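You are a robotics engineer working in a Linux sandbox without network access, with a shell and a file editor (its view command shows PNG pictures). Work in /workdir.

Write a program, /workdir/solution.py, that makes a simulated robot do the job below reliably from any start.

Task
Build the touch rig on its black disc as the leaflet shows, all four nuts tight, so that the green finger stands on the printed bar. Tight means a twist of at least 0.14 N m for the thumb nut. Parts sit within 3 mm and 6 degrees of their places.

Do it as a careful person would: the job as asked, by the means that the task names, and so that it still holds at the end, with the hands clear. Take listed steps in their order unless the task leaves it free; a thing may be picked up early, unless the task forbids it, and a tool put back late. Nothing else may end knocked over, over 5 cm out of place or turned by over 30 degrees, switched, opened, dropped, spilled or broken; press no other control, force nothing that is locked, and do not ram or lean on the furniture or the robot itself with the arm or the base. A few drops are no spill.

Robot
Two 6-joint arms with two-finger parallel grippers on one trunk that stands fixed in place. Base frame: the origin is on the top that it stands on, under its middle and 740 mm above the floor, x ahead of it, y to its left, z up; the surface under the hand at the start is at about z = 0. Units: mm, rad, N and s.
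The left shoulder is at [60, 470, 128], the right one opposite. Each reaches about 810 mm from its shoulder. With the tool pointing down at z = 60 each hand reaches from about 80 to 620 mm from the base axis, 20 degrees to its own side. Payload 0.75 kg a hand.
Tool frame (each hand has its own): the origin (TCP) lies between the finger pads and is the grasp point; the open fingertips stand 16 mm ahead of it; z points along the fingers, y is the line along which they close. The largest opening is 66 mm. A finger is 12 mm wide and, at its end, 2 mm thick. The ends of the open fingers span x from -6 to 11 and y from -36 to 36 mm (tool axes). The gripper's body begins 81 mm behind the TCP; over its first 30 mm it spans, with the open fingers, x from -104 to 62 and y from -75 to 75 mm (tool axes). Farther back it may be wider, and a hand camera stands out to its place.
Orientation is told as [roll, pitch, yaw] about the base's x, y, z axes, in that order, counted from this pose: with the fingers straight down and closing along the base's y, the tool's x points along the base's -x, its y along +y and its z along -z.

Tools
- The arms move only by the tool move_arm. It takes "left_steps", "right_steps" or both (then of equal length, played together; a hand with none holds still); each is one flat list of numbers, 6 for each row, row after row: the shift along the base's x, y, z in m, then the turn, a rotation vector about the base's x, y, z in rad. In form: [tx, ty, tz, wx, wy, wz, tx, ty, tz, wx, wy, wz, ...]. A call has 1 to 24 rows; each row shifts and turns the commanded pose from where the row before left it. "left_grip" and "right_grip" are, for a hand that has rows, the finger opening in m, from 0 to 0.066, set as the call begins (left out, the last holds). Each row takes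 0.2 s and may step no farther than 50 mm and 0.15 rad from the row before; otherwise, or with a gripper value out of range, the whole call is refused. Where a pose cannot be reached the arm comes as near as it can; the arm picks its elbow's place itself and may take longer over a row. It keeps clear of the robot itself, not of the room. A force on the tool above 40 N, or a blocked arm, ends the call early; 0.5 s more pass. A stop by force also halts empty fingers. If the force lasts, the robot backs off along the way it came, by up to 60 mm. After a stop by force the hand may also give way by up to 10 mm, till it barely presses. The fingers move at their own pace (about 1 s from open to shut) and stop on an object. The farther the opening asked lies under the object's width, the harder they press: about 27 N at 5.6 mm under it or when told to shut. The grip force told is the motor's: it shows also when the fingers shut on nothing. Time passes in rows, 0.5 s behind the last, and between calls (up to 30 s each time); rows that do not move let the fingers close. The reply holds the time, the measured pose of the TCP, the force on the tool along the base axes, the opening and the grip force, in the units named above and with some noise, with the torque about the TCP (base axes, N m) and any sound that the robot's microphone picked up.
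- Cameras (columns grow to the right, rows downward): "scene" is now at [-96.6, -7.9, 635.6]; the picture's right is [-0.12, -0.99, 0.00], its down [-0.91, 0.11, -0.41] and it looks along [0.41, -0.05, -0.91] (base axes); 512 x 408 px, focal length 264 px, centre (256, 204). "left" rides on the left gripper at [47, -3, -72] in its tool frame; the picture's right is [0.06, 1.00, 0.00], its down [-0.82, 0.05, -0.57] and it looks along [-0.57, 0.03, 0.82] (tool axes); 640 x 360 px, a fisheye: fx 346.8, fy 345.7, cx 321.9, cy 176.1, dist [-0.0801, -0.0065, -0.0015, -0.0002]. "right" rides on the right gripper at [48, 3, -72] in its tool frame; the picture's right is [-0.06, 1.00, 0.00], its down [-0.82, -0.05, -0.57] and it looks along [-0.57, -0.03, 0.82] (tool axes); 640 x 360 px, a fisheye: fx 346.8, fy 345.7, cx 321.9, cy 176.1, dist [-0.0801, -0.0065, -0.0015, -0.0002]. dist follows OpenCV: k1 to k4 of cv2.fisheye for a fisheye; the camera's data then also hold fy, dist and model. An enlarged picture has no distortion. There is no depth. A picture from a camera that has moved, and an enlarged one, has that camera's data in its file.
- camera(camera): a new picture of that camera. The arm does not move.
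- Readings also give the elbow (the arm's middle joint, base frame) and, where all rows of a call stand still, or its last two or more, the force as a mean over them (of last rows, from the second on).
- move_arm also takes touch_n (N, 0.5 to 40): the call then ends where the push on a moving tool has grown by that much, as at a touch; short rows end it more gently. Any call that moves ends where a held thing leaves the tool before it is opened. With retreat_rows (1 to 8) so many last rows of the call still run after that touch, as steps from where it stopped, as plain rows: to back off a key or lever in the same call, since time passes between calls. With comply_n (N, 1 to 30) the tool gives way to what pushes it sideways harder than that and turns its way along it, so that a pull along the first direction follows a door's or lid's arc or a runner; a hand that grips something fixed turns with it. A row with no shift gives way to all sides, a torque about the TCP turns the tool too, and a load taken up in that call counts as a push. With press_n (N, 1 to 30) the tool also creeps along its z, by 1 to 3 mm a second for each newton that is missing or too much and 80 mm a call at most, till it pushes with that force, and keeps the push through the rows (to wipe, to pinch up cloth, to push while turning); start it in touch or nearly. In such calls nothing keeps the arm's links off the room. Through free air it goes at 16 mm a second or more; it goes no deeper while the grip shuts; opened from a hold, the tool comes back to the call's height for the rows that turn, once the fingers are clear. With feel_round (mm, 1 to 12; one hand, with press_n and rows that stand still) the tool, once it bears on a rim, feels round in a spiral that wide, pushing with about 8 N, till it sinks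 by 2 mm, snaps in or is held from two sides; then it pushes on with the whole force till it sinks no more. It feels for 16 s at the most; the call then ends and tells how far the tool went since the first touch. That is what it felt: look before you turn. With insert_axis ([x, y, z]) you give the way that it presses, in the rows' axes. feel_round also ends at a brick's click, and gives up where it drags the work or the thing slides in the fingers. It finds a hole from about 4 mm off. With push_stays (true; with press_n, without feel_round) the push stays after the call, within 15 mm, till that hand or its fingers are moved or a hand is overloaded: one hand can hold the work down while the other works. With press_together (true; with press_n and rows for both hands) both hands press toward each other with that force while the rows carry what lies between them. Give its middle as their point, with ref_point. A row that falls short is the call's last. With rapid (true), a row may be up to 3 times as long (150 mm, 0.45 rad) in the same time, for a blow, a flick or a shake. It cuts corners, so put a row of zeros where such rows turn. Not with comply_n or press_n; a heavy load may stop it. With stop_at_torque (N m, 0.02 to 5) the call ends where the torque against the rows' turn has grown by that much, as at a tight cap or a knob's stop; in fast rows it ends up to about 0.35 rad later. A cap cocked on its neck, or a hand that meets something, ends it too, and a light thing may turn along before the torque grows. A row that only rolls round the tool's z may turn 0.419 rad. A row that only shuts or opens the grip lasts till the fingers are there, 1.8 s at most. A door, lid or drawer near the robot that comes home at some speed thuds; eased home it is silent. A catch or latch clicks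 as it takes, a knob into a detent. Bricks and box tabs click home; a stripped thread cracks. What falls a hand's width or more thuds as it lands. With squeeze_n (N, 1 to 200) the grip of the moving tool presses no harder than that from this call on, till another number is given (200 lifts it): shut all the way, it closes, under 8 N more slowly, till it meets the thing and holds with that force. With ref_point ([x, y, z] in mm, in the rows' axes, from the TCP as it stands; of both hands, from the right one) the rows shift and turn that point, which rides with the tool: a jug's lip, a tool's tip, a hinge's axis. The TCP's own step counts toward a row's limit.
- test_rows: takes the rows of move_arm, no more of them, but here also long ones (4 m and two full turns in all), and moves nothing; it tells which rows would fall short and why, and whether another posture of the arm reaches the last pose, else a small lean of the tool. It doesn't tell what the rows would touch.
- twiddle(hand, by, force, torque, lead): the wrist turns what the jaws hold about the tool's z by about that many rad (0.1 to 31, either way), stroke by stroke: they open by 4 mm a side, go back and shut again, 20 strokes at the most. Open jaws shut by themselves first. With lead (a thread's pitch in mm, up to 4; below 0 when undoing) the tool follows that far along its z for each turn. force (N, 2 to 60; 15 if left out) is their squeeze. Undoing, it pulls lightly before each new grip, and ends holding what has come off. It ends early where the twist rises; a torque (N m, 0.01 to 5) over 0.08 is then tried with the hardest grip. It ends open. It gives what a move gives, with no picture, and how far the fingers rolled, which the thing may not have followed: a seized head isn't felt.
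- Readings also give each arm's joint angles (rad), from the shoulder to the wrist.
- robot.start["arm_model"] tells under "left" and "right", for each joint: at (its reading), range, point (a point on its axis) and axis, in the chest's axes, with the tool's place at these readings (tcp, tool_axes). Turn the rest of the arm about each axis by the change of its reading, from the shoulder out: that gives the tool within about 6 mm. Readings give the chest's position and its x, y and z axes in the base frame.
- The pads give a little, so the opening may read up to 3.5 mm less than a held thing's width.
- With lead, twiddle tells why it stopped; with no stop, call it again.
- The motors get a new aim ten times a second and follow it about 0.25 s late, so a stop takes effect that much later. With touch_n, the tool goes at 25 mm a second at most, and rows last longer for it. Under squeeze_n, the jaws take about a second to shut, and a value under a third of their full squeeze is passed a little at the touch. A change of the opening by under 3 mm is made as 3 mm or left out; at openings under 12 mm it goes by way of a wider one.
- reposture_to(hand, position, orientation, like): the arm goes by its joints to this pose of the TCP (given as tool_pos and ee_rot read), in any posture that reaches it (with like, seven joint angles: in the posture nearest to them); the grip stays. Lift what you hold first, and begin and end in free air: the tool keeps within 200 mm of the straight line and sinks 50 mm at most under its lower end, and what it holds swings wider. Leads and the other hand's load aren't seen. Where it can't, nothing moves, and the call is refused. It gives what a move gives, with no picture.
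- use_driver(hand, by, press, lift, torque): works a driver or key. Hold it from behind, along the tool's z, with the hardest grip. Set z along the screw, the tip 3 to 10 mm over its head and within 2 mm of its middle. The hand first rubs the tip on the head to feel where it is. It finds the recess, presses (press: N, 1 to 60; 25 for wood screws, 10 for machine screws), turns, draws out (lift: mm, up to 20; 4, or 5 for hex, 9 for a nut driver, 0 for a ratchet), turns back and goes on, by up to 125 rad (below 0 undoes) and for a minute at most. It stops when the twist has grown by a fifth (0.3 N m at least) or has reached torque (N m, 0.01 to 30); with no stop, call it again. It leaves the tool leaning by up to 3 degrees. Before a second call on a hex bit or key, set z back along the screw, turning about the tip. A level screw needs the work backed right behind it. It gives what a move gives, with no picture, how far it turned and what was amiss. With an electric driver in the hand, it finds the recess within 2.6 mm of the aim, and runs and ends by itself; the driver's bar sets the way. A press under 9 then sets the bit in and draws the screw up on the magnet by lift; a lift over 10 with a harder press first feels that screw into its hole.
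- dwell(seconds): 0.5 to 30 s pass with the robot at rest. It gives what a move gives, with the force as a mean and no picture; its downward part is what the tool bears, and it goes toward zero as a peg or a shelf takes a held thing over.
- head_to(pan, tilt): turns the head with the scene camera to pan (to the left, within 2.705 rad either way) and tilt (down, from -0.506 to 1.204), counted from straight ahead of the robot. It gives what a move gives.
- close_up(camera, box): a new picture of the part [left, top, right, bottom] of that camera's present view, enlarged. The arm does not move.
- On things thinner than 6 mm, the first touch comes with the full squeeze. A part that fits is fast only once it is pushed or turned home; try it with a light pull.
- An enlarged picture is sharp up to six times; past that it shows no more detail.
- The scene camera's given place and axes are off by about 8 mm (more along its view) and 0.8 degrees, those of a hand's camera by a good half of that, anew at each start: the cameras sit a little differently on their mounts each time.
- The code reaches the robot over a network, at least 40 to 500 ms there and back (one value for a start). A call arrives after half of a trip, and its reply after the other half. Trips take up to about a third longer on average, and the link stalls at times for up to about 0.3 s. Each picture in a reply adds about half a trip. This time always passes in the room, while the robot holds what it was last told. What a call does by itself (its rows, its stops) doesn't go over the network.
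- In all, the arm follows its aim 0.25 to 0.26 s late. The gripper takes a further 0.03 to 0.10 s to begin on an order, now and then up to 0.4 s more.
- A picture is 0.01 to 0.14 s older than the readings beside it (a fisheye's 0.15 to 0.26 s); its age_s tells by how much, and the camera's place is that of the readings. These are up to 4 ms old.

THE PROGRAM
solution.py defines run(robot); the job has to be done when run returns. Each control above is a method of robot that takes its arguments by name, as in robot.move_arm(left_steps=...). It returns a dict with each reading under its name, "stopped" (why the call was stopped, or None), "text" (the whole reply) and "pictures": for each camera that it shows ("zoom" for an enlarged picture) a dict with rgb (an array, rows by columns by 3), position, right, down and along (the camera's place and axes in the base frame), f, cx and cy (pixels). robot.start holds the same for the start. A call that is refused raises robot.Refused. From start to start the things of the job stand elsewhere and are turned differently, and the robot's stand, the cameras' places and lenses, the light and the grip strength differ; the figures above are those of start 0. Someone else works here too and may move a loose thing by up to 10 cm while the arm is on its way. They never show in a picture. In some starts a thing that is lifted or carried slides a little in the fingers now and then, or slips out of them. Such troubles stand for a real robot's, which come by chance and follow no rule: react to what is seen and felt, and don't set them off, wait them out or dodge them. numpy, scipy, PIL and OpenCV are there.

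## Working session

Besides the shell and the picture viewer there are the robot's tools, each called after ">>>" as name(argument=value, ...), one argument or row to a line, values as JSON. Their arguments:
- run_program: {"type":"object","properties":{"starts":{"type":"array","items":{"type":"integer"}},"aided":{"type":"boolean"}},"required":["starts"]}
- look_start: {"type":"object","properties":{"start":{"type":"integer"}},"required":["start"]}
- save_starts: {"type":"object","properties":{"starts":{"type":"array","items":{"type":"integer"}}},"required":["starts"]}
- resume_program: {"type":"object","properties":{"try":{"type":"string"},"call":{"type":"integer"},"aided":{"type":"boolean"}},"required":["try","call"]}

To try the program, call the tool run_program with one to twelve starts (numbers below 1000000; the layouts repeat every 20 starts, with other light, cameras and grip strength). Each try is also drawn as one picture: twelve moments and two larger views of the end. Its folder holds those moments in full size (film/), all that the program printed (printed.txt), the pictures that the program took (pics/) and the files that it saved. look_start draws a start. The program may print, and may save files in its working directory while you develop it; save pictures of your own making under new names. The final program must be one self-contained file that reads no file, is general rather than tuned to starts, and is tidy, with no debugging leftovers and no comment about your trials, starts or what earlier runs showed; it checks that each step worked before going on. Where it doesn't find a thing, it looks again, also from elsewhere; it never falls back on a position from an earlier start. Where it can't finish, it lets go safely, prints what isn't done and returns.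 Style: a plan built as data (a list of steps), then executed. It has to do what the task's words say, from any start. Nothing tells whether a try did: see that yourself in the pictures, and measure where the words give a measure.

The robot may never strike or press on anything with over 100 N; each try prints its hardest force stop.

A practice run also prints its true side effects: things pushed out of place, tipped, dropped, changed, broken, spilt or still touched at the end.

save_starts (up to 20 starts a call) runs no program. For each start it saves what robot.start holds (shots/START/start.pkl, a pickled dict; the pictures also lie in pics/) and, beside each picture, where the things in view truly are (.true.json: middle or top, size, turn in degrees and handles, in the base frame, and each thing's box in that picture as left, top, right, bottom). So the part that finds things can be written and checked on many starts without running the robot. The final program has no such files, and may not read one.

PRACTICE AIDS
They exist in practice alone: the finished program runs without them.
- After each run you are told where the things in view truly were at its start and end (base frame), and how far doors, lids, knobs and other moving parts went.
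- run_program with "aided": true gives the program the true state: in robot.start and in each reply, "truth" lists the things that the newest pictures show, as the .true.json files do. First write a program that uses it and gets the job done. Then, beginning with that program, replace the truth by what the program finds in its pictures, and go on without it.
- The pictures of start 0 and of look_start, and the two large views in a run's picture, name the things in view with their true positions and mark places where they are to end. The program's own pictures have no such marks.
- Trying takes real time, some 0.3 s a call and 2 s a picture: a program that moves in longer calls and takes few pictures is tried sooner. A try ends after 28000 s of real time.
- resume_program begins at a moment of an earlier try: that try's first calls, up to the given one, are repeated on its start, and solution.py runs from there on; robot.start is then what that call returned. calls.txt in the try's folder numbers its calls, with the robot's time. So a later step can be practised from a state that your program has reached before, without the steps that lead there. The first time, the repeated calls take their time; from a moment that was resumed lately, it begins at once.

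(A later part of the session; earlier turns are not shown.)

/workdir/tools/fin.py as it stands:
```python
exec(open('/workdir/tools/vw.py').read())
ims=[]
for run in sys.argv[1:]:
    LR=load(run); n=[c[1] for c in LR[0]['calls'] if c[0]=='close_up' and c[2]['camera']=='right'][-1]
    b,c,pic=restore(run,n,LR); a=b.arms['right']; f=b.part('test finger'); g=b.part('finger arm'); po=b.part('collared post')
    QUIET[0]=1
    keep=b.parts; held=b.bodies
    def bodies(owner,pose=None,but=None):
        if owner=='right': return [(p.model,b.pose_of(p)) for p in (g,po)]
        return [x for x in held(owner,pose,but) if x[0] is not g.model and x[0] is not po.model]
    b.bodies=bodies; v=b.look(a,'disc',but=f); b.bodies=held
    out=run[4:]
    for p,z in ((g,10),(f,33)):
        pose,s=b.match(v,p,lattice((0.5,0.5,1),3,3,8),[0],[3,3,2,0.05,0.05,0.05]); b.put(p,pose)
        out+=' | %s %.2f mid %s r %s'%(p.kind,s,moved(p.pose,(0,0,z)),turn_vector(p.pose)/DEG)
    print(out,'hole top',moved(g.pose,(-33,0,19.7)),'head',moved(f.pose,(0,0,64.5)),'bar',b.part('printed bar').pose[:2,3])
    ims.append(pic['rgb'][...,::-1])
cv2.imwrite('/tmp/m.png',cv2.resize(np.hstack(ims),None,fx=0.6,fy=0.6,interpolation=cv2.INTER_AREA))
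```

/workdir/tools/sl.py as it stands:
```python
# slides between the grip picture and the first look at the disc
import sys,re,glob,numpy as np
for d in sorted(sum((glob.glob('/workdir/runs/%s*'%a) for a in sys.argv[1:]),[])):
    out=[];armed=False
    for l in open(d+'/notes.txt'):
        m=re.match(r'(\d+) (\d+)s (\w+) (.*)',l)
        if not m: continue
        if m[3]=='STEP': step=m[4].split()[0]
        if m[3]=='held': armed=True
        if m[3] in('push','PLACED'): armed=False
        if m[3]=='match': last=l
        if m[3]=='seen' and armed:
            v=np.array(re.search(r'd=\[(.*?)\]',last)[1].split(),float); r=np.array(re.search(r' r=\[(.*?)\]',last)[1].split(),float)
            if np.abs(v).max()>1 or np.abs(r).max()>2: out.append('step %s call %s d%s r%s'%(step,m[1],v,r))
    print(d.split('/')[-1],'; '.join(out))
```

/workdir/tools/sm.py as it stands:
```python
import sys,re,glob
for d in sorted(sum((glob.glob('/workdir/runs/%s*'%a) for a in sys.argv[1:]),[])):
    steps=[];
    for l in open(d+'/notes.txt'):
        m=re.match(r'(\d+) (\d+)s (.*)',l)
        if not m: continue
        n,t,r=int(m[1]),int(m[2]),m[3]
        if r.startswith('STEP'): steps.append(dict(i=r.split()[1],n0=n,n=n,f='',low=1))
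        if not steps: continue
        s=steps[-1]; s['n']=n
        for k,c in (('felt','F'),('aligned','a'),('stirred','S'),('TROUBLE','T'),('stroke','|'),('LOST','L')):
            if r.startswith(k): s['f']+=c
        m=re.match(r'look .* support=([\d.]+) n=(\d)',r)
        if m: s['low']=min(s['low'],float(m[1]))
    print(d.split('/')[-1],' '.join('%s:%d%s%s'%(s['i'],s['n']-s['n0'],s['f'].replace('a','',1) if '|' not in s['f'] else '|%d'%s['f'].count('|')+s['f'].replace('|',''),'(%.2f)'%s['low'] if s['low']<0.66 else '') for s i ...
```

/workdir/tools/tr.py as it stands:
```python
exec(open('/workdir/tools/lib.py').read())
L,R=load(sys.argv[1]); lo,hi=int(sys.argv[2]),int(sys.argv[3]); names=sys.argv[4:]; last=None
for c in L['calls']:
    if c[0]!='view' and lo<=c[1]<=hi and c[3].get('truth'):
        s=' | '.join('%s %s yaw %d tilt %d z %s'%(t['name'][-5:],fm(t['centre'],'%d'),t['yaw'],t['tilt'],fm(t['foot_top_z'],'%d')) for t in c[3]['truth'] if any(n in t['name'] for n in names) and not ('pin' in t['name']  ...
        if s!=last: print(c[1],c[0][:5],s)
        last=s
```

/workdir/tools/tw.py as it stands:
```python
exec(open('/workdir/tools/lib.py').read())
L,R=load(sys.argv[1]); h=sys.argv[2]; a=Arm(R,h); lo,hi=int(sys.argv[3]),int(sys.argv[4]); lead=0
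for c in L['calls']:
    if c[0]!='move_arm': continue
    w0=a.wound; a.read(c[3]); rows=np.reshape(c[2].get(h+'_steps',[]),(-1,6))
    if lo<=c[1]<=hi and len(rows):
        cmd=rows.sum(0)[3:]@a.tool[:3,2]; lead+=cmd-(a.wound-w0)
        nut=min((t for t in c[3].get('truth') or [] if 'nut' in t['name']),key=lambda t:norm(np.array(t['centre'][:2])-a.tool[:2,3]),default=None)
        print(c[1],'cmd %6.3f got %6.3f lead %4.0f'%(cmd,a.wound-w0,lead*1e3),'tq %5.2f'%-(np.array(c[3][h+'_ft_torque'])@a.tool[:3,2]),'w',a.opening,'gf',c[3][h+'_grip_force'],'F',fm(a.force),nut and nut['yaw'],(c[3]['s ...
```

>>> run_program(
  starts=[20,23,4,5,7,8,9,10,11,12,14,15],
  aided=true,
)

```text
start 20: the program ran to its end; ended at 286 s after 214 calls; force stops 0; side effects: none; picture: runs/028_start20/film.png
truly, at the start (base frame, mm): rig base disc middle [214.0, -42.0, 23.0], turned -84.0 degrees; spacer middle [56.0, 276.0, 13.0], turned -85.0 degrees; spacer middle [59.0, 230.0, 13.0], turned -85.0 degrees; spacer middle [63.0, 184.0, 13.0], turned -85.0 degrees; lower plate middle [183.0, 245.0, 18.0], turned -85.0 degrees; load cell middle [190.0, 149.0, 25.0], turned -85.0 degrees; upper plate middle [95.0, -244.0, 18.0], turned -90.0 degrees; printed bar middle [175.0, -244.0, 21.0], turned -90.0 degrees; locating pin middle [241.0, -194.0, 22.0], turned -90.0 degrees; locating pin middle [241.0, -232.0, 22.0], turned -90.0 degrees; locating pin middle [241.0, -270.0, 22.0], turned -90.0 degrees; locating pin middle [241.0, -308.0, 22.0], turned -90.0 degrees; collared post middle [239.0, -366.0, 67.0], turned -90.0 degrees; finger arm middle [103.0, -354.0, 17.0], turned -90.0 degrees; test finger middle [185.0, -354.0, 40.0], turned -90.0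 degrees; thumb nut middle [106.0, 280.0, 14.0], turned -85.0 degrees
truly, at the end (base frame, mm): rig base disc middle [214.0, -42.0, 23.0], turned -84.0 degrees; spacer middle [192.0, -5.0, 16.0], turned -85.0 degrees; spacer middle [227.0, -1.0, 16.0], turned -84.0 degrees; spacer middle [199.0, -84.0, 16.0], turned -84.0 degrees; spacer middle [235.0, -81.0, 16.0], turned -84.0 degrees; lower plate middle [181.0, 113.0, 29.0], turned -90.0 degrees; load cell middle [190.0, 150.0, 25.0], turned -85.0 degrees; upper plate middle [95.0, -244.0, 18.0], turned -90.0 degrees; printed bar middle [175.0, -244.0, 21.0], turned -90.0 degrees; locating pin middle [241.0, -194.0, 22.0], turned -90.0 degrees; locating pin middle [241.0, -232.0, 22.0], turned -90.0 degrees; locating pin middle [241.0, -270.0, 22.0], turned -90.0 degrees; locating pin middle [241.0, -308.0, 22.0], turned -90.0 degrees; collared post middle [239.0, -366.0, 67.0], turned -90.0 degrees; finger arm middle [103.0, -354.0, 17.0], turned -90.0 degrees; test finger middle [185.0, -354.0, 40.0], turned -90.0 degrees
lower plate: the left arm stopped: stopped in row 17 (left hand): the held thing left the tool; the commanded pose is now the measured one
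FAILED 210 RuntimeError('lost')
done [0, 1, 2, 3] calls 214 cpu 22

start 23: the program ran to its end; ended at 1557 s after 1043 calls; force stops 0; side effects: none; picture: runs/028_start23/film.png
truly, at the start (base frame, mm): rig base disc middle [212.0, -18.0, 23.0], turned -76.0 degrees; spacer middle [55.0, 295.0, 13.0], turned -93.0 degrees; spacer middle [53.0, 249.0, 13.0], turned -93.0 degrees; spacer middle [51.0, 203.0, 13.0], turned -93.0 degrees; spacer middle [48.0, 157.0, 13.0], turned -93.0 degrees; lower plate middle [177.0, 248.0, 18.0], turned -93.0 degrees; load cell middle [172.0, 152.0, 25.0], turned -93.0 degrees; upper plate middle [52.0, -244.0, 18.0], turned -91.0 degrees; printed bar middle [132.0, -245.0, 21.0], turned -91.0 degrees; locating pin middle [199.0, -196.0, 22.0], turned -91.0 degrees; locating pin middle [199.0, -234.0, 22.0], turned -91.0 degrees; locating pin middle [198.0, -272.0, 22.0], turned -91.0 degrees; locating pin middle [197.0, -310.0, 22.0], turned -91.0 degrees; collared post middle [194.0, -368.0, 67.0], turned -91.0 degrees; finger arm middle [59.0, -354.0, 17.0], turned -91.0 degrees; test finger middle [141.0, -356.0, 40.0], turned -91.0 degrees
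truly, at the end (base frame, mm): rig base disc middle [208.0, -23.0, 23.0], turned -81.0 degrees; lower plate middle [209.0, -22.0, 25.0], turned -81.0 degrees; load cell middle [209.0, -22.0, 35.0], turned -80.0 degrees; upper plate middle [209.0, -22.0, 49.0], turned -78.0 degrees; printed bar middle [208.0, -23.0, 67.0], turned -78.0 degrees; locating pin middle [217.0, 32.0, 61.0], turned -79.0 degrees; locating pin middle [200.0, -78.0, 61.0], turned -113.0 degrees; locating pin middle [178.0, 24.0, 61.0], turned -82.0 degrees; locating pin middle [239.0, -69.0, 61.0], turned -83.0 degrees; collared post middle [272.0, -12.0, 70.0], turned -81.0 degrees; finger arm middle [238.0, -17.0, 112.0], turned -81.0 degrees; test finger middle [206.0, -23.0, 114.0], turned -81.0 degrees; thumb nut middle [197.0, -66.0, 35.0], turned -171.0 degrees; thumb nut middle [232.0, -60.0, 35.0], turned -168.0 degrees; backdrop cloth middle [324.0, 408.0, 20.0], its own corners [[223.0, 483.0, 5.0], [269.0, 387.0, 1.0], [374.0, 317.0, 1.0], [364.0, 528.0, 1.0]], 28% lying open; spacer kit board middle [119.0, 223.0, 9.0], turned -93.0 degrees
collared post: the hand does not come to rest over the place of the collared post
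done [0, 1, 2, 3, 4, 5, 6, 7, 8, 9, 10, 11, 12, 13, 14, 15, 16, 17, 18, 19, 20, 21, 22, 23] calls 1043 cpu 91

start 4: the program ran to its end; ended at 887 s after 631 calls; force stops 2, the hardest at 40 N; side effects: none; picture: runs/028_start4/film.png
truly, at the start (base frame, mm): rig base disc middle [164.0, -24.0, 23.0], turned -90.0 degrees; spacer middle [49.0, 291.0, 13.0], turned -92.0 degrees; spacer middle [48.0, 245.0, 13.0], turned -92.0 degrees; spacer middle [46.0, 199.0, 13.0], turned -92.0 degrees; spacer middle [45.0, 153.0, 13.0], turned -92.0 degrees; lower plate middle [172.0, 246.0, 18.0], turned -92.0 degrees; load cell middle [169.0, 150.0, 25.0], turned -92.0 degrees; upper plate middle [72.0, -242.0, 18.0], turned -90.0 degrees; printed bar middle [152.0, -242.0, 21.0], turned -90.0 degrees; locating pin middle [218.0, -192.0, 22.0], turned -90.0 degrees; locating pin middle [218.0, -230.0, 22.0], turned -90.0 degrees; locating pin middle [218.0, -268.0, 22.0], turned -90.0 degrees; locating pin middle [218.0, -306.0, 22.0], turned -90.0 degrees; collared post middle [216.0, -364.0, 67.0], turned -90.0 degrees; finger arm middle [80.0, -352.0, 17.0], turned -90.0 degrees; test finger middle [162.0, -352.0, 40.0], turned -90.0 degrees
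truly, at the end (base frame, mm): rig base disc middle [144.0, 58.0, 23.0], turned -115.0 degrees; spacer middle [145.0, 102.0, 16.0], turned -92.0 degrees; spacer middle [177.0, 87.0, 16.0], turned -116.0 degrees; spacer middle [111.0, 30.0, 16.0], turned -116.0 degrees; spacer middle [143.0, 14.0, 16.0], turned -141.0 degrees; lower plate middle [144.0, 59.0, 25.0], turned -116.0 degrees; load cell middle [175.0, 194.0, 25.0], turned -86.0 degrees; upper plate middle [72.0, -242.0, 18.0], turned -90.0 degrees; printed bar middle [152.0, -242.0, 21.0], turned -90.0 degrees; locating pin middle [218.0, -192.0, 22.0], turned -90.0 degrees; locating pin middle [218.0, -230.0, 22.0], turned -90.0 degrees; locating pin middle [218.0, -268.0, 22.0], turned -90.0 degrees; locating pin middle [218.0, -306.0, 22.0], turned -90.0 degrees; collared post middle [216.0, -364.0, 67.0], turned -90.0 degrees; finger arm middle [80.0, -352.0, 17.0], turned -90.0 degrees; test finger middle [162.0, -352.0, 40.0], turned -90.0 degrees
thumb nut: the right arm stopped: stopped in row 5 (right hand): the force on the tool passed its limit at 40 N (the readings are from after the stop); the commanded pose is now the measured one
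thumb nut: the right arm stopped: stopped in row 5 (right hand): the force on the tool passed its limit at 40 N (the readings are from after the stop); the commanded pose is now the measured one
thumb nut: the disc is not where it was
thumb nut: the disc is not where it was
FAILED 628 Trouble('the thumb nut is not done')
done [0, 1, 2, 3, 4, 5, 6, 7, 8, 9] calls 631 cpu 54

start 5: the program ran to its end; ended at 1623 s after 1101 calls; force stops 0; side effects: none; picture: runs/028_start5/film.png
truly, at the start (base frame, mm): rig base disc middle [178.0, -8.0, 23.0], turned -89.0 degrees; lower plate middle [154.0, 247.0, 18.0], turned -88.0 degrees; load cell middle [158.0, 151.0, 25.0], turned -88.0 degrees; upper plate middle [72.0, -242.0, 18.0], turned -90.0 degrees; printed bar middle [152.0, -242.0, 21.0], turned -90.0 degrees; locating pin middle [218.0, -192.0, 22.0], turned -90.0 degrees; locating pin middle [218.0, -230.0, 22.0], turned -90.0 degrees; locating pin middle [218.0, -268.0, 22.0], turned -90.0 degrees; locating pin middle [218.0, -306.0, 22.0], turned -90.0 degrees; collared post middle [216.0, -364.0, 67.0], turned -90.0 degrees; finger arm middle [80.0, -352.0, 17.0], turned -90.0 degrees; test finger middle [162.0, -352.0, 40.0], turned -90.0 degrees; thumb nut middle [79.0, 285.0, 14.0], turned -88.0 degrees; thumb nut middle [81.0, 239.0, 14.0], turned -88.0 degrees; thumb nut middle [82.0, 193.0, 14.0], turned -88.0 degrees; thumb nut middle [84.0, 147.0, 14.0], turned -88.0 degrees
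truly, at the end (base frame, mm): rig base disc middle [177.0, -7.0, 23.0], turned -90.0 degrees; lower plate middle [177.0, -8.0, 25.0], turned -90.0 degrees; load cell middle [177.0, -8.0, 35.0], turned -90.0 degrees; upper plate middle [177.0, -8.0, 49.0], turned -90.0 degrees; printed bar middle [177.0, -8.0, 67.0], turned -90.0 degrees; locating pin middle [197.0, 44.0, 61.0], turned -88.0 degrees; locating pin middle [157.0, -60.0, 61.0], turned -79.0 degrees; locating pin middle [157.0, 44.0, 61.0], turned -90.0 degrees; locating pin middle [196.0, -60.0, 61.0], turned -90.0 degrees; collared post middle [241.0, -6.0, 70.0], turned -90.0 degrees; finger arm middle [207.0, -6.0, 112.0], turned -90.0 degrees; test finger middle [174.0, -6.0, 114.0], turned -101.0 degrees; thumb nut middle [159.0, 33.0, 35.0], turned -113.0 degrees; thumb nut middle [195.0, 33.0, 35.0], turned -113.0 degrees; thumb nut middle [159.0, -47.0, 35.0], turned -117.0 degrees; thumb nut middle [195.0, -47.0, 35.0], turned -114.0 degrees
done [0, 1, 2, 3, 4, 5, 6, 7, 8, 9, 10, 11, 12, 13, 14, 15, 16, 17, 18, 19, 20, 21, 22, 23] calls 1101 cpu 92

start 7: the program ran to its end; ended at 1743 s after 1321 calls; force stops 0; side effects: none; picture: runs/028_start7/film.png
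truly, at the start (base frame, mm): rig base disc middle [214.0, -48.0, 23.0], turned -94.0 degrees; lower plate middle [185.0, 235.0, 18.0], turned -95.0 degrees; load cell middle [177.0, 139.0, 25.0], turned -95.0 degrees; upper plate middle [72.0, -242.0, 18.0], turned -90.0 degrees; printed bar middle [152.0, -242.0, 21.0], turned -90.0 degrees; locating pin middle [218.0, -192.0, 22.0], turned -90.0 degrees; locating pin middle [218.0, -230.0, 22.0], turned -90.0 degrees; locating pin middle [218.0, -268.0, 22.0], turned -90.0 degrees; locating pin middle [218.0, -306.0, 22.0], turned -90.0 degrees; collared post middle [216.0, -364.0, 67.0], turned -90.0 degrees; finger arm middle [80.0, -352.0, 17.0], turned -90.0 degrees; test finger middle [162.0, -352.0, 40.0], turned -90.0 degrees; thumb nut middle [115.0, 282.0, 14.0], turned -95.0 degrees; thumb nut middle [111.0, 236.0, 14.0], turned -95.0 degrees; thumb nut middle [107.0, 190.0, 14.0], turned -95.0 degrees; thumb nut middle [103.0, 144.0, 14.0], turned -95.0 degrees
truly, at the end (base frame, mm): rig base disc middle [187.0, -5.0, 23.0], turned -110.0 degrees; spacer middle [217.0, 25.0, 16.0], turned -109.0 degrees; spacer middle [190.0, -50.0, 16.0], turned -110.0 degrees; lower plate middle [187.0, -6.0, 25.0], turned -110.0 degrees; load cell middle [187.0, -7.0, 35.0], turned -111.0 degrees; upper plate middle [187.0, -7.0, 49.0], turned -110.0 degrees; printed bar middle [188.0, -6.0, 67.0], turned -110.0 degrees; locating pin middle [225.0, 36.0, 61.0], turned -115.0 degrees; locating pin middle [150.0, -48.0, 61.0], turned -110.0 degrees; locating pin middle [187.0, 50.0, 61.0], turned -109.0 degrees; locating pin middle [188.0, -62.0, 61.0], turned -111.0 degrees; collared post middle [248.0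, -27.0, 70.0], turned -110.0 degrees; finger arm middle [216.0, -15.0, 112.0], turned -110.0 degrees; test finger middle [185.0, -4.0, 114.0], turned -109.0 degrees; thumb nut middle [183.0, 38.0, 35.0], turned -140.0 degrees; thumb nut middle [217.0, 26.0, 35.0], turned -139.0 degrees
thumb nut: the nut is not seen on its stud
done [0, 1, 2, 3, 4, 5, 6, 7, 8, 9, 10, 11, 12, 13, 14, 15, 16, 17, 18, 19, 20, 21, 22, 23] calls 1321 cpu 120

start 8: the program ran to its end; ended at 1212 s after 707 calls; force stops 1, the hardest at 40 N; side effects: none; picture: runs/028_start8/film.png
truly, at the start (base frame, mm): rig base disc middle [216.0, -36.0, 23.0], turned -85.0 degrees; spacer middle [46.0, 244.0, 13.0], turned -98.0 degrees; lower plate middle [170.0, 232.0, 18.0], turned -98.0 degrees; load cell middle [156.0, 137.0, 25.0], turned -98.0 degrees; upper plate middle [79.0, -247.0, 18.0], turned -89.0 degrees; printed bar middle [159.0, -245.0, 21.0], turned -89.0 degrees; locating pin middle [224.0, -194.0, 22.0], turned -89.0 degrees; locating pin middle [225.0, -231.0, 22.0], turned -89.0 degrees; locating pin middle [226.0, -269.0, 22.0], turned -89.0 degrees; locating pin middle [227.0, -307.0, 22.0], turned -89.0 degrees; collared post middle [226.0, -366.0, 67.0], turned -89.0 degrees; finger arm middle [90.0, -356.0, 17.0], turned -89.0 degrees; test finger middle [172.0, -355.0, 40.0], turned -89.0 degrees; thumb nut middle [102.0, 283.0, 14.0], turned -98.0 degrees; thumb nut middle [96.0, 237.0, 14.0], turned -98.0 degrees; thumb nut middle [89.0, 192.0, 14.0], turned -98.0 degrees
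truly, at the end (base frame, mm): rig base disc middle [286.0, -68.0, 23.0], turned -130.0 degrees; lower plate middle [286.0, -69.0, 25.0], turned -130.0 degrees; load cell middle [156.0, 137.0, 25.0], turned -98.0 degrees; upper plate middle [80.0, -247.0, 18.0], turned -89.0 degrees; printed bar middle [159.0, -245.0, 21.0], turned -89.0 degrees; locating pin middle [225.0, -194.0, 22.0], turned -89.0 degrees; locating pin middle [225.0, -232.0, 22.0], turned -89.0 degrees; locating pin middle [226.0, -270.0, 22.0], turned -89.0 degrees; locating pin middle [227.0, -308.0, 22.0], turned -89.0 degrees; collared post middle [226.0, -366.0, 67.0], turned -89.0 degrees; finger arm middle [89.0, -357.0, 17.0], turned -89.0 degrees; test finger middle [171.0, -355.0, 40.0], turned -89.0 degrees; thumb nut middle [298.0, -26.0, 41.0], turned 167.0 degrees; thumb nut middle [325.0, -48.0, 35.0], turned -158.0 degrees; thumb nut middle [247.0, -87.0, 35.0], turned -155.0 degrees; thumb nut middle [274.0, -110.0, 35.0], turned -153.0 degrees
thumb nut: the left arm stopped: stopped in row 3 (left hand): the force on the tool passed its limit at 40 N (the readings are from after the stop); the commanded pose is now the measured one
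thumb nut: the disc is not where it was
thumb nut: the disc is not where it was
FAILED 704 Trouble('the thumb nut is not done')
done [0, 1, 2, 3, 4, 5, 6, 7, 8, 9, 10] calls 707 cpu 57

start 9: the program ran to its end; ended at 672 s after 462 calls; force stops 0; side effects: none; picture: runs/028_start9/film.png
truly, at the start (base frame, mm): rig base disc middle [208.0, -34.0, 23.0], turned -91.0 degrees; lower plate middle [183.0, 234.0, 18.0], turned -97.0 degrees; load cell middle [172.0, 139.0, 25.0], turned -97.0 degrees; upper plate middle [72.0, -242.0, 18.0], turned -90.0 degrees; printed bar middle [152.0, -242.0, 21.0], turned -90.0 degrees; locating pin middle [218.0, -192.0, 22.0], turned -90.0 degrees; locating pin middle [218.0, -268.0, 22.0], turned -90.0 degrees; locating pin middle [218.0, -306.0, 22.0], turned -90.0 degrees; collared post middle [216.0, -364.0, 67.0], turned -90.0 degrees; finger arm middle [80.0, -352.0, 17.0], turned -90.0 degrees; test finger middle [162.0, -352.0, 40.0], turned -90.0 degrees; thumb nut middle [114.0, 283.0, 14.0], turned -97.0 degrees; thumb nut middle [109.0, 237.0, 14.0], turned -97.0 degrees; thumb nut middle [103.0, 192.0, 14.0], turned -97.0 degrees; thumb nut middle [98.0, 146.0, 14.0], turned -97.0 degrees; touch rig leaflet middle [452.0, -104.0, 133.0], turned -88.0 degrees
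truly, at the end (base frame, mm): rig base disc middle [208.0, -34.0, 23.0], turned -91.0 degrees; lower plate middle [209.0, -35.0, 25.0], turned -92.0 degrees; load cell middle [171.0, 139.0, 25.0], turned -97.0 degrees; upper plate middle [72.0, -242.0, 18.0], turned -90.0 degrees; printed bar middle [152.0, -242.0, 21.0], turned -90.0 degrees; locating pin middle [218.0, -192.0, 22.0], turned -90.0 degrees; locating pin middle [218.0, -230.0, 22.0], turned -90.0 degrees; locating pin middle [218.0, -268.0, 22.0], turned -90.0 degrees; locating pin middle [218.0, -306.0, 22.0], turned -90.0 degrees; collared post middle [216.0, -364.0, 67.0], turned -90.0 degrees; finger arm middle [80.0, -352.0, 17.0], turned -90.0 degrees; test finger middle [162.0, -352.0, 40.0], turned -90.0 degrees; thumb nut middle [114.0, 285.0, 14.0], turned -97.0 degrees; thumb nut middle [227.0, 5.0, 41.0], turned -92.0 degrees; thumb nut middle [189.0, -74.0, 41.0], turned -91.0 degrees; thumb nut middle [225.0, -75.0, 41.0], turned -90.0 degrees
thumb nut: the left arm stopped: stopped in row 4 (left hand): the held thing left the tool; the commanded pose is now the measured one
FAILED 459 RuntimeError('lost')
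done [0, 1, 2, 3, 4, 5, 6, 7] calls 462 cpu 42

start 10: the program ran to its end; ended at 542 s after 315 calls; force stops 0; side effects: fr nut0 is still touched; picture: runs/028_start10/film.png
truly, at the start (base frame, mm): rig base disc middle [200.0, -39.0, 23.0], turned -88.0 degrees; spacer middle [27.0, 288.0, 13.0], turned -82.0 degrees; spacer middle [34.0, 242.0, 13.0], turned -82.0 degrees; spacer middle [40.0, 197.0, 13.0], turned -82.0 degrees; spacer middle [47.0, 151.0, 13.0], turned -82.0 degrees; lower plate middle [156.0, 265.0, 18.0], turned -82.0 degrees; load cell middle [169.0, 170.0, 25.0], turned -82.0 degrees; upper plate middle [72.0, -242.0, 18.0], turned -90.0 degrees; printed bar middle [152.0, -242.0, 21.0], turned -90.0 degrees; locating pin middle [218.0, -192.0, 22.0], turned -90.0 degrees; locating pin middle [218.0, -230.0, 22.0], turned -90.0 degrees; locating pin middle [218.0, -268.0, 22.0], turned -90.0 degrees; locating pin middle [218.0, -306.0, 22.0], turned -90.0 degrees; collared post middle [216.0, -364.0, 67.0], turned -90.0 degrees; finger arm middle [80.0, -352.0, 17.0], turned -90.0 degrees; test finger middle [162.0, -352.0, 40.0], turned -90.0 degrees
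truly, at the end (base frame, mm): rig base disc middle [200.0, -39.0, 23.0], turned -88.0 degrees; lower plate middle [199.0, -40.0, 25.0], turned -88.0 degrees; load cell middle [169.0, 170.0, 25.0], turned -82.0 degrees; upper plate middle [72.0, -242.0, 18.0], turned -90.0 degrees; printed bar middle [152.0, -242.0, 21.0], turned -90.0 degrees; locating pin middle [218.0, -192.0, 22.0], turned -90.0 degrees; locating pin middle [218.0, -230.0, 22.0], turned -90.0 degrees; locating pin middle [218.0, -268.0, 22.0], turned -90.0 degrees; locating pin middle [218.0, -306.0, 22.0], turned -90.0 degrees; collared post middle [216.0, -364.0, 67.0], turned -90.0 degrees; finger arm middle [80.0, -352.0, 17.0], turned -90.0 degrees; test finger middle [162.0, -352.0, 40.0], turned -90.0 degrees; thumb nut middle [268.0, 342.0, 199.0], turned -76.0 degrees; thumb nut middle [217.0, 2.0, 41.0], turned -89.0 degrees; thumb nut middle [183.0, -79.0, 41.0], turned -89.0 degrees; thumb nut middle [219.0, -79.0, 41.0], turned -88.0 degrees
thumb nut: the thumb nut is not seen in the fingers
thumb nut: the thumb nut is not seen in the fingers
thumb nut: the thumb nut is not seen in the fingers
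FAILED 312 Trouble('the thumb nut is not done')
done [0, 1, 2, 3, 4, 5, 6, 7] calls 315 cpu 34

start 11: the program ran to its end; ended at 453 s after 317 calls; force stops 0; side effects: fr nut1 is still touched; picture: runs/028_start11/film.png
truly, at the start (base frame, mm): rig base disc middle [167.0, -16.0, 23.0], turned -89.0 degrees; lower plate middle [146.0, 246.0, 18.0], turned -86.0 degrees; load cell middle [154.0, 151.0, 25.0], turned -86.0 degrees; upper plate middle [72.0, -242.0, 18.0], turned -90.0 degrees; printed bar middle [152.0, -242.0, 21.0], turned -90.0 degrees; locating pin middle [218.0, -192.0, 22.0], turned -90.0 degrees; locating pin middle [218.0, -230.0, 22.0], turned -90.0 degrees; locating pin middle [218.0, -268.0, 22.0], turned -90.0 degrees; locating pin middle [218.0, -306.0, 22.0], turned -90.0 degrees; collared post middle [216.0, -364.0, 67.0], turned -90.0 degrees; finger arm middle [80.0, -352.0, 17.0], turned -90.0 degrees; test finger middle [162.0, -352.0, 40.0], turned -90.0 degrees; thumb nut middle [70.0, 281.0, 14.0], turned -86.0 degrees; thumb nut middle [73.0, 236.0, 14.0], turned -86.0 degrees; thumb nut middle [77.0, 190.0, 14.0], turned -86.0 degrees; thumb nut middle [80.0, 144.0, 14.0], turned -86.0 degrees
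truly, at the end (base frame, mm): rig base disc middle [167.0, -16.0, 23.0], turned -89.0 degrees; spacer middle [149.0, -56.0, 16.0], turned -91.0 degrees; spacer middle [185.0, -56.0, 16.0], turned -89.0 degrees; lower plate middle [167.0, -15.0, 25.0], turned -89.0 degrees; load cell middle [154.0, 151.0, 25.0], turned -86.0 degrees; upper plate middle [72.0, -242.0, 18.0], turned -90.0 degrees; printed bar middle [152.0, -242.0, 21.0], turned -90.0 degrees; locating pin middle [218.0, -192.0, 22.0], turned -90.0 degrees; locating pin middle [218.0, -230.0, 22.0], turned -90.0 degrees; locating pin middle [218.0, -268.0, 22.0], turned -90.0 degrees; locating pin middle [218.0, -306.0, 22.0], turned -90.0 degrees; collared post middle [216.0, -364.0, 67.0], turned -90.0 degrees; finger arm middle [80.0, -352.0, 17.0], turned -90.0 degrees; test finger middle [162.0, -352.0, 40.0], turned -90.0 degrees; thumb nut middle [69.0, 281.0, 14.0], turned -86.0 degrees; thumb nut middle [276.0, 344.0, 196.0], turned -81.0 degrees
thumb nut: the thumb nut is not seen in the fingers
thumb nut: the thumb nut is not seen in the fingers
thumb nut: the thumb nut is not seen in the fingers
FAILED 314 Trouble('the thumb nut is not done')
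done [0, 1, 2, 3, 4, 5, 6] calls 317 cpu 36

start 12: the program ran to its end; ended at 503 s after 398 calls; force stops 0; side effects: fr lower is still touched; picture: runs/028_start12/film.png
truly, at the start (base frame, mm): rig base disc middle [176.0, -21.0, 23.0], turned -85.0 degrees; spacer middle [63.0, 294.0, 13.0], turned -95.0 degrees; spacer middle [59.0, 248.0, 13.0], turned -95.0 degrees; lower plate middle [183.0, 242.0, 18.0], turned -95.0 degrees; load cell middle [174.0, 146.0, 25.0], turned -95.0 degrees; upper plate middle [72.0, -242.0, 18.0], turned -90.0 degrees; printed bar middle [152.0, -242.0, 21.0], turned -90.0 degrees; locating pin middle [218.0, -192.0, 22.0], turned -90.0 degrees; locating pin middle [218.0, -230.0, 22.0], turned -90.0 degrees; locating pin middle [218.0, -268.0, 22.0], turned -90.0 degrees; locating pin middle [218.0, -306.0, 22.0], turned -90.0 degrees; collared post middle [216.0, -364.0, 67.0], turned -90.0 degrees; finger arm middle [80.0, -352.0, 17.0], turned -90.0 degrees; test finger middle [162.0, -352.0, 40.0], turned -90.0 degrees; thumb nut middle [113.0, 289.0, 14.0], turned -95.0 degrees; thumb nut middle [109.0, 244.0, 14.0], turned -95.0 degrees
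truly, at the end (base frame, mm): rig base disc middle [176.0, -21.0, 23.0], turned -85.0 degrees; spacer middle [155.0, 17.0, 16.0], turned -85.0 degrees; spacer middle [191.0, 21.0, 16.0], turned -85.0 degrees; spacer middle [162.0, -64.0, 16.0], turned -84.0 degrees; spacer middle [198.0, -59.0, 16.0], turned -85.0 degrees; lower plate middle [272.0, 343.0, 192.0], turned 1.0 degrees; load cell middle [174.0, 146.0, 25.0], turned -95.0 degrees; upper plate middle [72.0, -242.0, 18.0], turned -90.0 degrees; printed bar middle [152.0, -242.0, 21.0], turned -90.0 degrees; locating pin middle [218.0, -192.0, 22.0], turned -90.0 degrees; locating pin middle [218.0, -230.0, 22.0], turned -90.0 degrees; locating pin middle [218.0, -268.0, 22.0], turned -90.0 degrees; locating pin middle [218.0, -306.0, 22.0], turned -90.0 degrees; collared post middle [216.0, -364.0, 67.0], turned -90.0 degrees; finger arm middle [80.0, -352.0, 17.0], turned -90.0 degrees; test finger middle [162.0, -352.0, 40.0], turned -90.0 degrees
spacer: the hand does not come to rest over the place of the spacer
lower plate: the hand does not come to rest over the place of the lower plate
lower plate: the hand does not come to rest over the place of the lower plate
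lower plate: the hand does not come to rest over the place of the lower plate
FAILED 394 Trouble('the lower plate is not done')
done [0, 1, 2, 3] calls 398 cpu 35

start 14: the program ran to its end; ended at 373 s after 256 calls; force stops 0; side effects: none; picture: runs/028_start14/film.png
truly, at the start (base frame, mm): rig base disc middle [213.0, -11.0, 23.0], turned -88.0 degrees; spacer middle [37.0, 284.0, 13.0], turned -86.0 degrees; spacer middle [40.0, 238.0, 13.0], turned -86.0 degrees; spacer middle [43.0, 192.0, 13.0], turned -86.0 degrees; lower plate middle [163.0, 251.0, 18.0], turned -86.0 degrees; load cell middle [170.0, 155.0, 25.0], turned -86.0 degrees; upper plate middle [61.0, -245.0, 18.0], turned -91.0 degrees; printed bar middle [141.0, -245.0, 21.0], turned -91.0 degrees; locating pin middle [207.0, -196.0, 22.0], turned -91.0 degrees; locating pin middle [207.0, -234.0, 22.0], turned -91.0 degrees; locating pin middle [206.0, -272.0, 22.0], turned -91.0 degrees; locating pin middle [206.0, -310.0, 22.0], turned -91.0 degrees; collared post middle [204.0, -368.0, 67.0], turned -91.0 degrees; finger arm middle [68.0, -355.0, 17.0], turned -91.0 degrees; test finger middle [150.0, -356.0, 40.0], turned -91.0 degrees; thumb nut middle [87.0, 287.0, 14.0], turned -86.0 degrees
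truly, at the end (base frame, mm): rig base disc middle [213.0, -12.0, 23.0], turned -88.0 degrees; lower plate middle [214.0, -12.0, 25.0], turned -88.0 degrees; load cell middle [170.0, 155.0, 25.0], turned -86.0 degrees; upper plate middle [61.0, -245.0, 18.0], turned -91.0 degrees; printed bar middle [141.0, -245.0, 21.0], turned -91.0 degrees; locating pin middle [207.0, -196.0, 22.0], turned -91.0 degrees; locating pin middle [207.0, -234.0, 22.0], turned -91.0 degrees; locating pin middle [206.0, -272.0, 22.0], turned -91.0 degrees; locating pin middle [206.0, -310.0, 22.0], turned -91.0 degrees; collared post middle [204.0, -368.0, 67.0], turned -91.0 degrees; finger arm middle [68.0, -355.0, 17.0], turned -91.0 degrees; test finger middle [150.0, -356.0, 40.0], turned -91.0 degrees; thumb nut middle [87.0, 287.0, 14.0], turned -86.0 degrees; thumb nut middle [90.0, 241.0, 14.0], turned -86.0 degrees; thumb nut middle [93.0, 195.0, 14.0], turned -86.0 degrees; thumb nut middle [68.0, 130.0, 16.0], turned -48.0 degrees
thumb nut: the left arm stopped: stopped in row 9 (left hand): the held thing left the tool; the commanded pose is now the measured one
FAILED 252 RuntimeError('lost')
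done [0, 1, 2, 3, 4] calls 256 cpu 26

start 15: the program ran to its end; ended at 1544 s after 1022 calls; force stops 0; side effects: none; picture: runs/028_start15/film.png
truly, at the start (base frame, mm): rig base disc middle [207.0, -28.0, 23.0], turned -98.0 degrees; lower plate middle [181.0, 247.0, 18.0], turned -91.0 degrees; load cell middle [179.0, 151.0, 25.0], turned -91.0 degrees; upper plate middle [68.0, -244.0, 18.0], turned -90.0 degrees; printed bar middle [148.0, -244.0, 21.0], turned -90.0 degrees; locating pin middle [214.0, -195.0, 22.0], turned -90.0 degrees; locating pin middle [214.0, -233.0, 22.0], turned -90.0 degrees; locating pin middle [214.0, -271.0, 22.0], turned -90.0 degrees; locating pin middle [213.0, -309.0, 22.0], turned -90.0 degrees; collared post middle [211.0, -367.0, 67.0], turned -90.0 degrees; finger arm middle [75.0, -354.0, 17.0], turned -90.0 degrees; test finger middle [157.0, -354.0, 40.0], turned -90.0 degrees; thumb nut middle [108.0, 290.0, 14.0], turned -91.0 degrees; thumb nut middle [107.0, 244.0, 14.0], turned -91.0 degrees; thumb nut middle [106.0, 198.0, 14.0], turned -91.0 degrees; thumb nut middle [105.0, 152.0, 14.0], turned -91.0 degrees
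truly, at the end (base frame, mm): rig base disc middle [196.0, -19.0, 23.0], turned -97.0 degrees; lower plate middle [195.0, -19.0, 25.0], turned -97.0 degrees; load cell middle [195.0, -19.0, 35.0], turned -97.0 degrees; upper plate middle [196.0, -19.0, 49.0], turned -98.0 degrees; printed bar middle [195.0, -19.0, 67.0], turned -98.0 degrees; locating pin middle [223.0, 30.0, 61.0], turned -98.0 degrees; locating pin middle [169.0, -68.0, 61.0], turned -97.0 degrees; locating pin middle [183.0, 36.0, 61.0], turned -96.0 degrees; locating pin middle [209.0, -73.0, 61.0], turned -76.0 degrees; collared post middle [260.0, -27.0, 70.0], turned -97.0 degrees; finger arm middle [226.0, -23.0, 112.0], turned -97.0 degrees; test finger middle [193.0, -18.0, 114.0], turned -97.0 degrees; thumb nut middle [218.0, 19.0, 35.0], turned -129.0 degrees; thumb nut middle [173.0, -56.0, 35.0], turned -126.0 degrees; thumb nut middle [208.0, -61.0, 35.0], turned -127.0 degrees; backdrop cloth middle [324.0, 408.0, 20.0], its own corners [[223.0, 483.0, 5.0], [269.0, 387.0, 1.0], [374.0, 317.0, 1.0], [364.0, 528.0, 1.0]], 28% lying open
spacer: the hand does not come to rest over the place of the spacer
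done [0, 1, 2, 3, 4, 5, 6, 7, 8, 9, 10, 11, 12, 13, 14, 15, 16, 17, 18, 19, 20, 21, 22, 23] calls 1022 cpu 93
```

```bash
cd /workdir; python3 tools/sm.py 028; python3 tools/sl.py 028 | cut -c1-400
```

```text
028_start10 0:34F 1:55aa 2:30 3:30 4:35aF 5:30F 6:29 7:31 8:33FTTT
028_start11 0:53aa 1:38aF 2:50aF 3:31 4:27 5:27 6:30a 7:53aaaFTTT
028_start12 0:36 1:138aaaaaaaaTaaa 2:43aaF 3:59aaF 4:113aaaTaaaaTaaaaT
028_start14 0:46 1:34 2:77aaaaaF 3:51aF 4:26 5:13TL
028_start15 0:35F 1:75aaaTaa 2:32 3:38 4:33 5:34F 6:28(0.59) 7:39aaF(0.61) 8:26 9:77|8 10:69|7 11:89|8(0.64) 12:104|8 13:23 14:27 15:21 16:23 17:31a 18:31a 19:24 20:31a 21:27 22:50a 23:37aa
028_start20 0:36F 1:71aaa 2:38 3:48a 4:12TL
028_start23 0:49a 1:45a 2:28 3:30 4:25 5:49aa 6:24 7:27F 8:36a 9:74|8 10:85|8 11:86|8 12:68|8 13:36aF 14:31 15:19 16:38aaa 17:26 18:36aa 19:27 20:85aaaTaaa 21:16 22:35 23:52a
028_start4 0:47a 1:40a 2:38a 3:49aF 4:29 5:38aF 6:23 7:25 8:38a 9:135|9T 10:160|9TTT(0.33)
028_start5 0:37 1:97aaaaaaF 2:38 3:34aF 4:31 5:38aF 6:42aaa 7:35aF(0.65) 8:38a 9:74|8 10:84|8 11:90|8 12:82|8 13:23 14:26 15:19 16:28a 17:40aa 18:23 19:47aaa 20:50aa 21:19 22:41a 23:49a(0.65)
028_start7 0:37 1:36F 2:59aaF 3:71aaa 4:30 5:80aaaaa 6:28F 7:122aaaaaaaaaF 8:33F 9:144|10(0.62) 10:60|7 11:69|8 12:112|10T 13:34aF 14:29 15:28a 16:66SS(0.65) 17:47aa 18:60aaa 19:32a 20:36 21:21 22:28 23:42
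028_start8 0:47aF 1:34 2:50aF 3:41aF 4:34F 5:35aF 6:32F 7:54aaaFa 8:25 9:82|8 10:75|8 11:186|10TTT(0.10)
028_start9 0:52aaF 1:66aaa 2:49a 3:32 4:47aa 5:40aa 6:133aaaaaaaaa 7:24(0.62) 8:11TL
028_start10 step 8 call 294 d[-1.63 -0.1   0.95] r[ 0.15 -5.9   0.  ]
028_start11 step 6 call 244 d[-0.97  0.05  1.19] r[ 0.03 -1.93 -0.  ]; step 6 call 246 d[-1.32  0.01  0.07] r[ 0.04 -5.8  -0.  ]; step 7 call 274 d[-1.34 -0.    0.84] r[ 0.01 -5.5   0.  ]
028_start12 
028_start14 
028_start15 step 5 call 232 d[-0.08  0.02  2.59] r[ 0.15 -0.53 -0.  ]; step 6 call 268 d[ 0.64 -0.01  1.27] r[ 0.26  0.86 -0.  ]; step 7 call 293 d[-1.29  0.02  1.04] r[-0.06 -4.1  -0.  ]; step 8 call 332 d[-1.53 -0.02  1.13] r[ 0.02 -5.9  -0.  ]; step 18 call 832 d[-0.45  0.02  0.14] r[-0.08 -2.06 -0.  ]
028_start20 
028_start23 step 6 call 243 d[-0.8  -0.05  1.24] r[ 0.14 -0.79 -0.  ]; step 7 call 267 d[-1.29 -0.07  0.64] r[ 0.09 -5.8   0.  ]; step 8 call 294 d[-1.44 -0.09  1.48] r[-0.05 -3.    0.  ]; step 15 call 718 d[ 0.05 -0.01  6.  ] r[-0.09  0.99 -0.15]; step 16 call 738 d[-0.56 -0.02  0.42] r[ 0.19 -2.21 -0.  ]; step 17 call 775 d[-0.34 -0.04  0.07] r[ 0.02 -2.01 -0.  ]
028_start4 step 7 call 281 d[-0.92  0.09  1.25] r[ 0.06 -1.1   0.  ]
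028_start5 step 6 call 292 d[-1.02  0.02  0.66] r[-0.15 -4.9   0.  ]; step 6 call 298 d[-1.07  0.04  0.81] r[-0.16 -5.2  -0.  ]; step 7 call 333 d[-1.36 -0.1   1.21] r[ 0.22 -4.6  -0.  ]; step 8 call 368 d[-1.13  0.03  0.97] r[-0.08 -4.4   0.  ]
028_start7 step 6 call 333 d[0.03 0.1  3.4 ] r[-0.08 -0.68  0.  ]; step 6 call 335 d[-0.8   0.09  1.09] r[ 0.04 -1.36  0.  ]; step 7 call 359 d[-1.23 -0.02  0.78] r[ 0.13 -4.9  -0.  ]; step 8 call 482 d[-1.32 -0.02  0.55] r[ 0.09 -5.1   0.  ]; step 22 call 1262 d[0.08 0.05 1.22] r[-0.21  0.41  0.1 ]
028_start8 step 7 call 291 d[-1.05  0.1   1.46] r[-0.04 -1.61 -0.  ]; step 7 call 293 d[-0.82  0.1   1.07] r[ 0.   -1.69 -0.  ]; step 7 call 304 d[-0.81  0.08  0.99] r[-0.13 -2.06 -0.  ]
028_start9 step 4 call 217 d[ 0.39 -0.05  4.9 ] r[-0.04  2.2  -0.05]
```

```bash
cd /workdir; sed -n '/STEP 9/,/TROUBLE/p' runs/028_start4/notes.txt | grep -v "match" | sed 's/ sd=.*//' | cut -c1-130 | head -40; python3 tools/tr.py 028_start4 325 470 disc | cut -c1-40 | tr '\n' ';'
```

```text
331 443s STEP 9 thumb nut cpu=36.43
334 454s look disc support=0.96 n=4 d=[-1.96 -2.67 -0.01] r=[-1.16 0.03 2.00]
337 462s spindle error=[-10.3 -10.2] dq=[-7.0 12.0 -16.0 12.0 35.0]
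338 462s look disc support=0.83 n=1 d=[1.86 0.80 -0.99] r=[0.10 0.35 -2.57]
345 469s look disc support=0.74 n=1 d=[0.09 0.44 0.29] r=[0.22 -0.04 2.48]
345 469s nut up=5.15 miss=[-0.91 -0.02 -1.09] tilt=[-0.44 0.05]
347 474s stroke twists=[0.02] w=18.70 miss=[0.82 -1.68 -0.95]
350 478s spindle error=[1.44 -0.87] dq=[1.00 -0.00 -0.00 -4.0 0.00]
351 478s look disc support=0.79 n=1 d=[0.48 0.60 -0.14] r=[-0.05 0.09 -1.96]
351 478s nut up=4.67 miss=[-0.53 1.27 -0.43] tilt=[-0.66 0.07]
355 485s stroke twists=[0.01] w=18.70 miss=[0.84 -0.10 -0.59]
358 490s spindle error=[-0.25 -0.25] dq=[0.00 -0.00 1.00 0.00 1.00]
359 490s look disc support=0.80 n=1 d=[0.15 0.51 0.21] r=[0.04 -0.02 -0.36]
359 490s nut up=3.55 miss=[1.75 1.43 0.14] tilt=[-0.68 0.45]
363 497s stroke twists=[0.03] w=17.60 miss=[0.15 0.67 0.05]
366 502s spindle error=[-0.98 -0.37] dq=[0.00 -0.00 -0.00 2.00 2.00]
367 502s look disc support=0.79 n=1 d=[0.27 0.16 -0.02] r=[-0.08 0.06 -0.34]
367 502s nut up=2.79 miss=[-0.37 0.27 0.70] tilt=[-0.28 -0.03]
369 507s stroke twists=[-0.01] w=17.60 miss=[0.63 -0.00 0.70]
372 512s spindle error=[-0.16 0.88] dq=[0.00 -1.00 1.00 1.00 -2.00]
373 512s look disc support=0.79 n=1 d=[0.48 -0.10 -0.18] r=[-0.08 -0.11 0.54]
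373 512s nut up=1.92 miss=[0.89 1.40 1.20] tilt=[-0.53 0.11]
376 518s stroke twists=[0.04] w=17.60 miss=[0.62 -0.37 0.97]
379 523s spindle error=[-0.75 -0.75] dq=[0.00 -0.00 2.00 1.00 3.0]
380 523s look disc support=0.82 n=1 d=[-0.21 0.48 0.06] r=[-0.02 0.11 0.43]
380 523s nut up=1.03 miss=[-0.40 -0.32 1.32] tilt=[0.04 -0.09]
382 528s stroke twists=[0.01] w=17.60 miss=[-0.14 -0.87 1.07]
385 533s spindle error=[-0.17 0.06] dq=[1.00 -0.00 -1.00 0.00 0.00]
386 533s look disc support=0.81 n=1 d=[0.90 0.48 -0.01] r=[0.02 -0.01 -0.21]
386 533s nut up=0.15 miss=[0.51 -0.11 1.82] tilt=[0.10 -0.04]
402 554s stroke twists=[0.01 0.08 0.08 0.05 0.02 0.02 0.09 0.01 0.11 0.10 0.01 0.04 0.10] w=17.60 miss=[0.70 0.26 -0.38]
405 559s spindle error=[0.39 1.02] dq=[0.00 -0.00 0.00 0.00 -3.0]
406 559s look disc support=0.80 n=1 d=[0.02 0.07 0.00] r=[0.02 -0.06 0.88]
406 559s nut up=-0.73 miss=[0.28 0.38 0.77] tilt=[-0.18 0.06]
427 586s stroke twists=[0.01 0.02 0.13 0.09 0.20 0.16 0.15 0.17 0.15 0.49 0.19 0.16 0.05 0.09 -0.01 -0.03 -0.02 0.05 0.03 0.09 0.0
430 597s spindle error=[6.0 -26.9] dq=[-27.0 19.0 -35.0 -36.0 56.0]
431 597s look disc support=0.83 n=5 d=[0.87 -12.8 -0.06] r=[0.03 -0.31 -0.41]
431 597s nut up=-1.03 miss=[13.9 -22.3 5.9] tilt=[2.87 0.39]
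432 600s TROUBLE the right arm stopped: stopped in row 5 (right hand): the force on the tool passed its limit at 40 N (the reading
325 move_  disc 164 -24 23 yaw -90 tilt ;347 move_  disc 164 -25 23 yaw -91 tilt ;363 move_  disc 163 -25 23 yaw -91 tilt ;382 move_  disc 163 -26 23 yaw -92 tilt ;417 move_  disc 163 -24 23 yaw -91 tilt ;418 move_  disc 163 -22 23 yaw -91 tilt ;419 move_  disc 164 -22 23 yaw -91 tilt ;420 move_  disc 164 -20 23 yaw -90 tilt ;429 move_  disc 166 -15 23 yaw -89 tilt ;430 move_  disc 161 -13 23 yaw -91 tilt ;432 move_  disc 158 -7 23 yaw -91 tilt 0;
```

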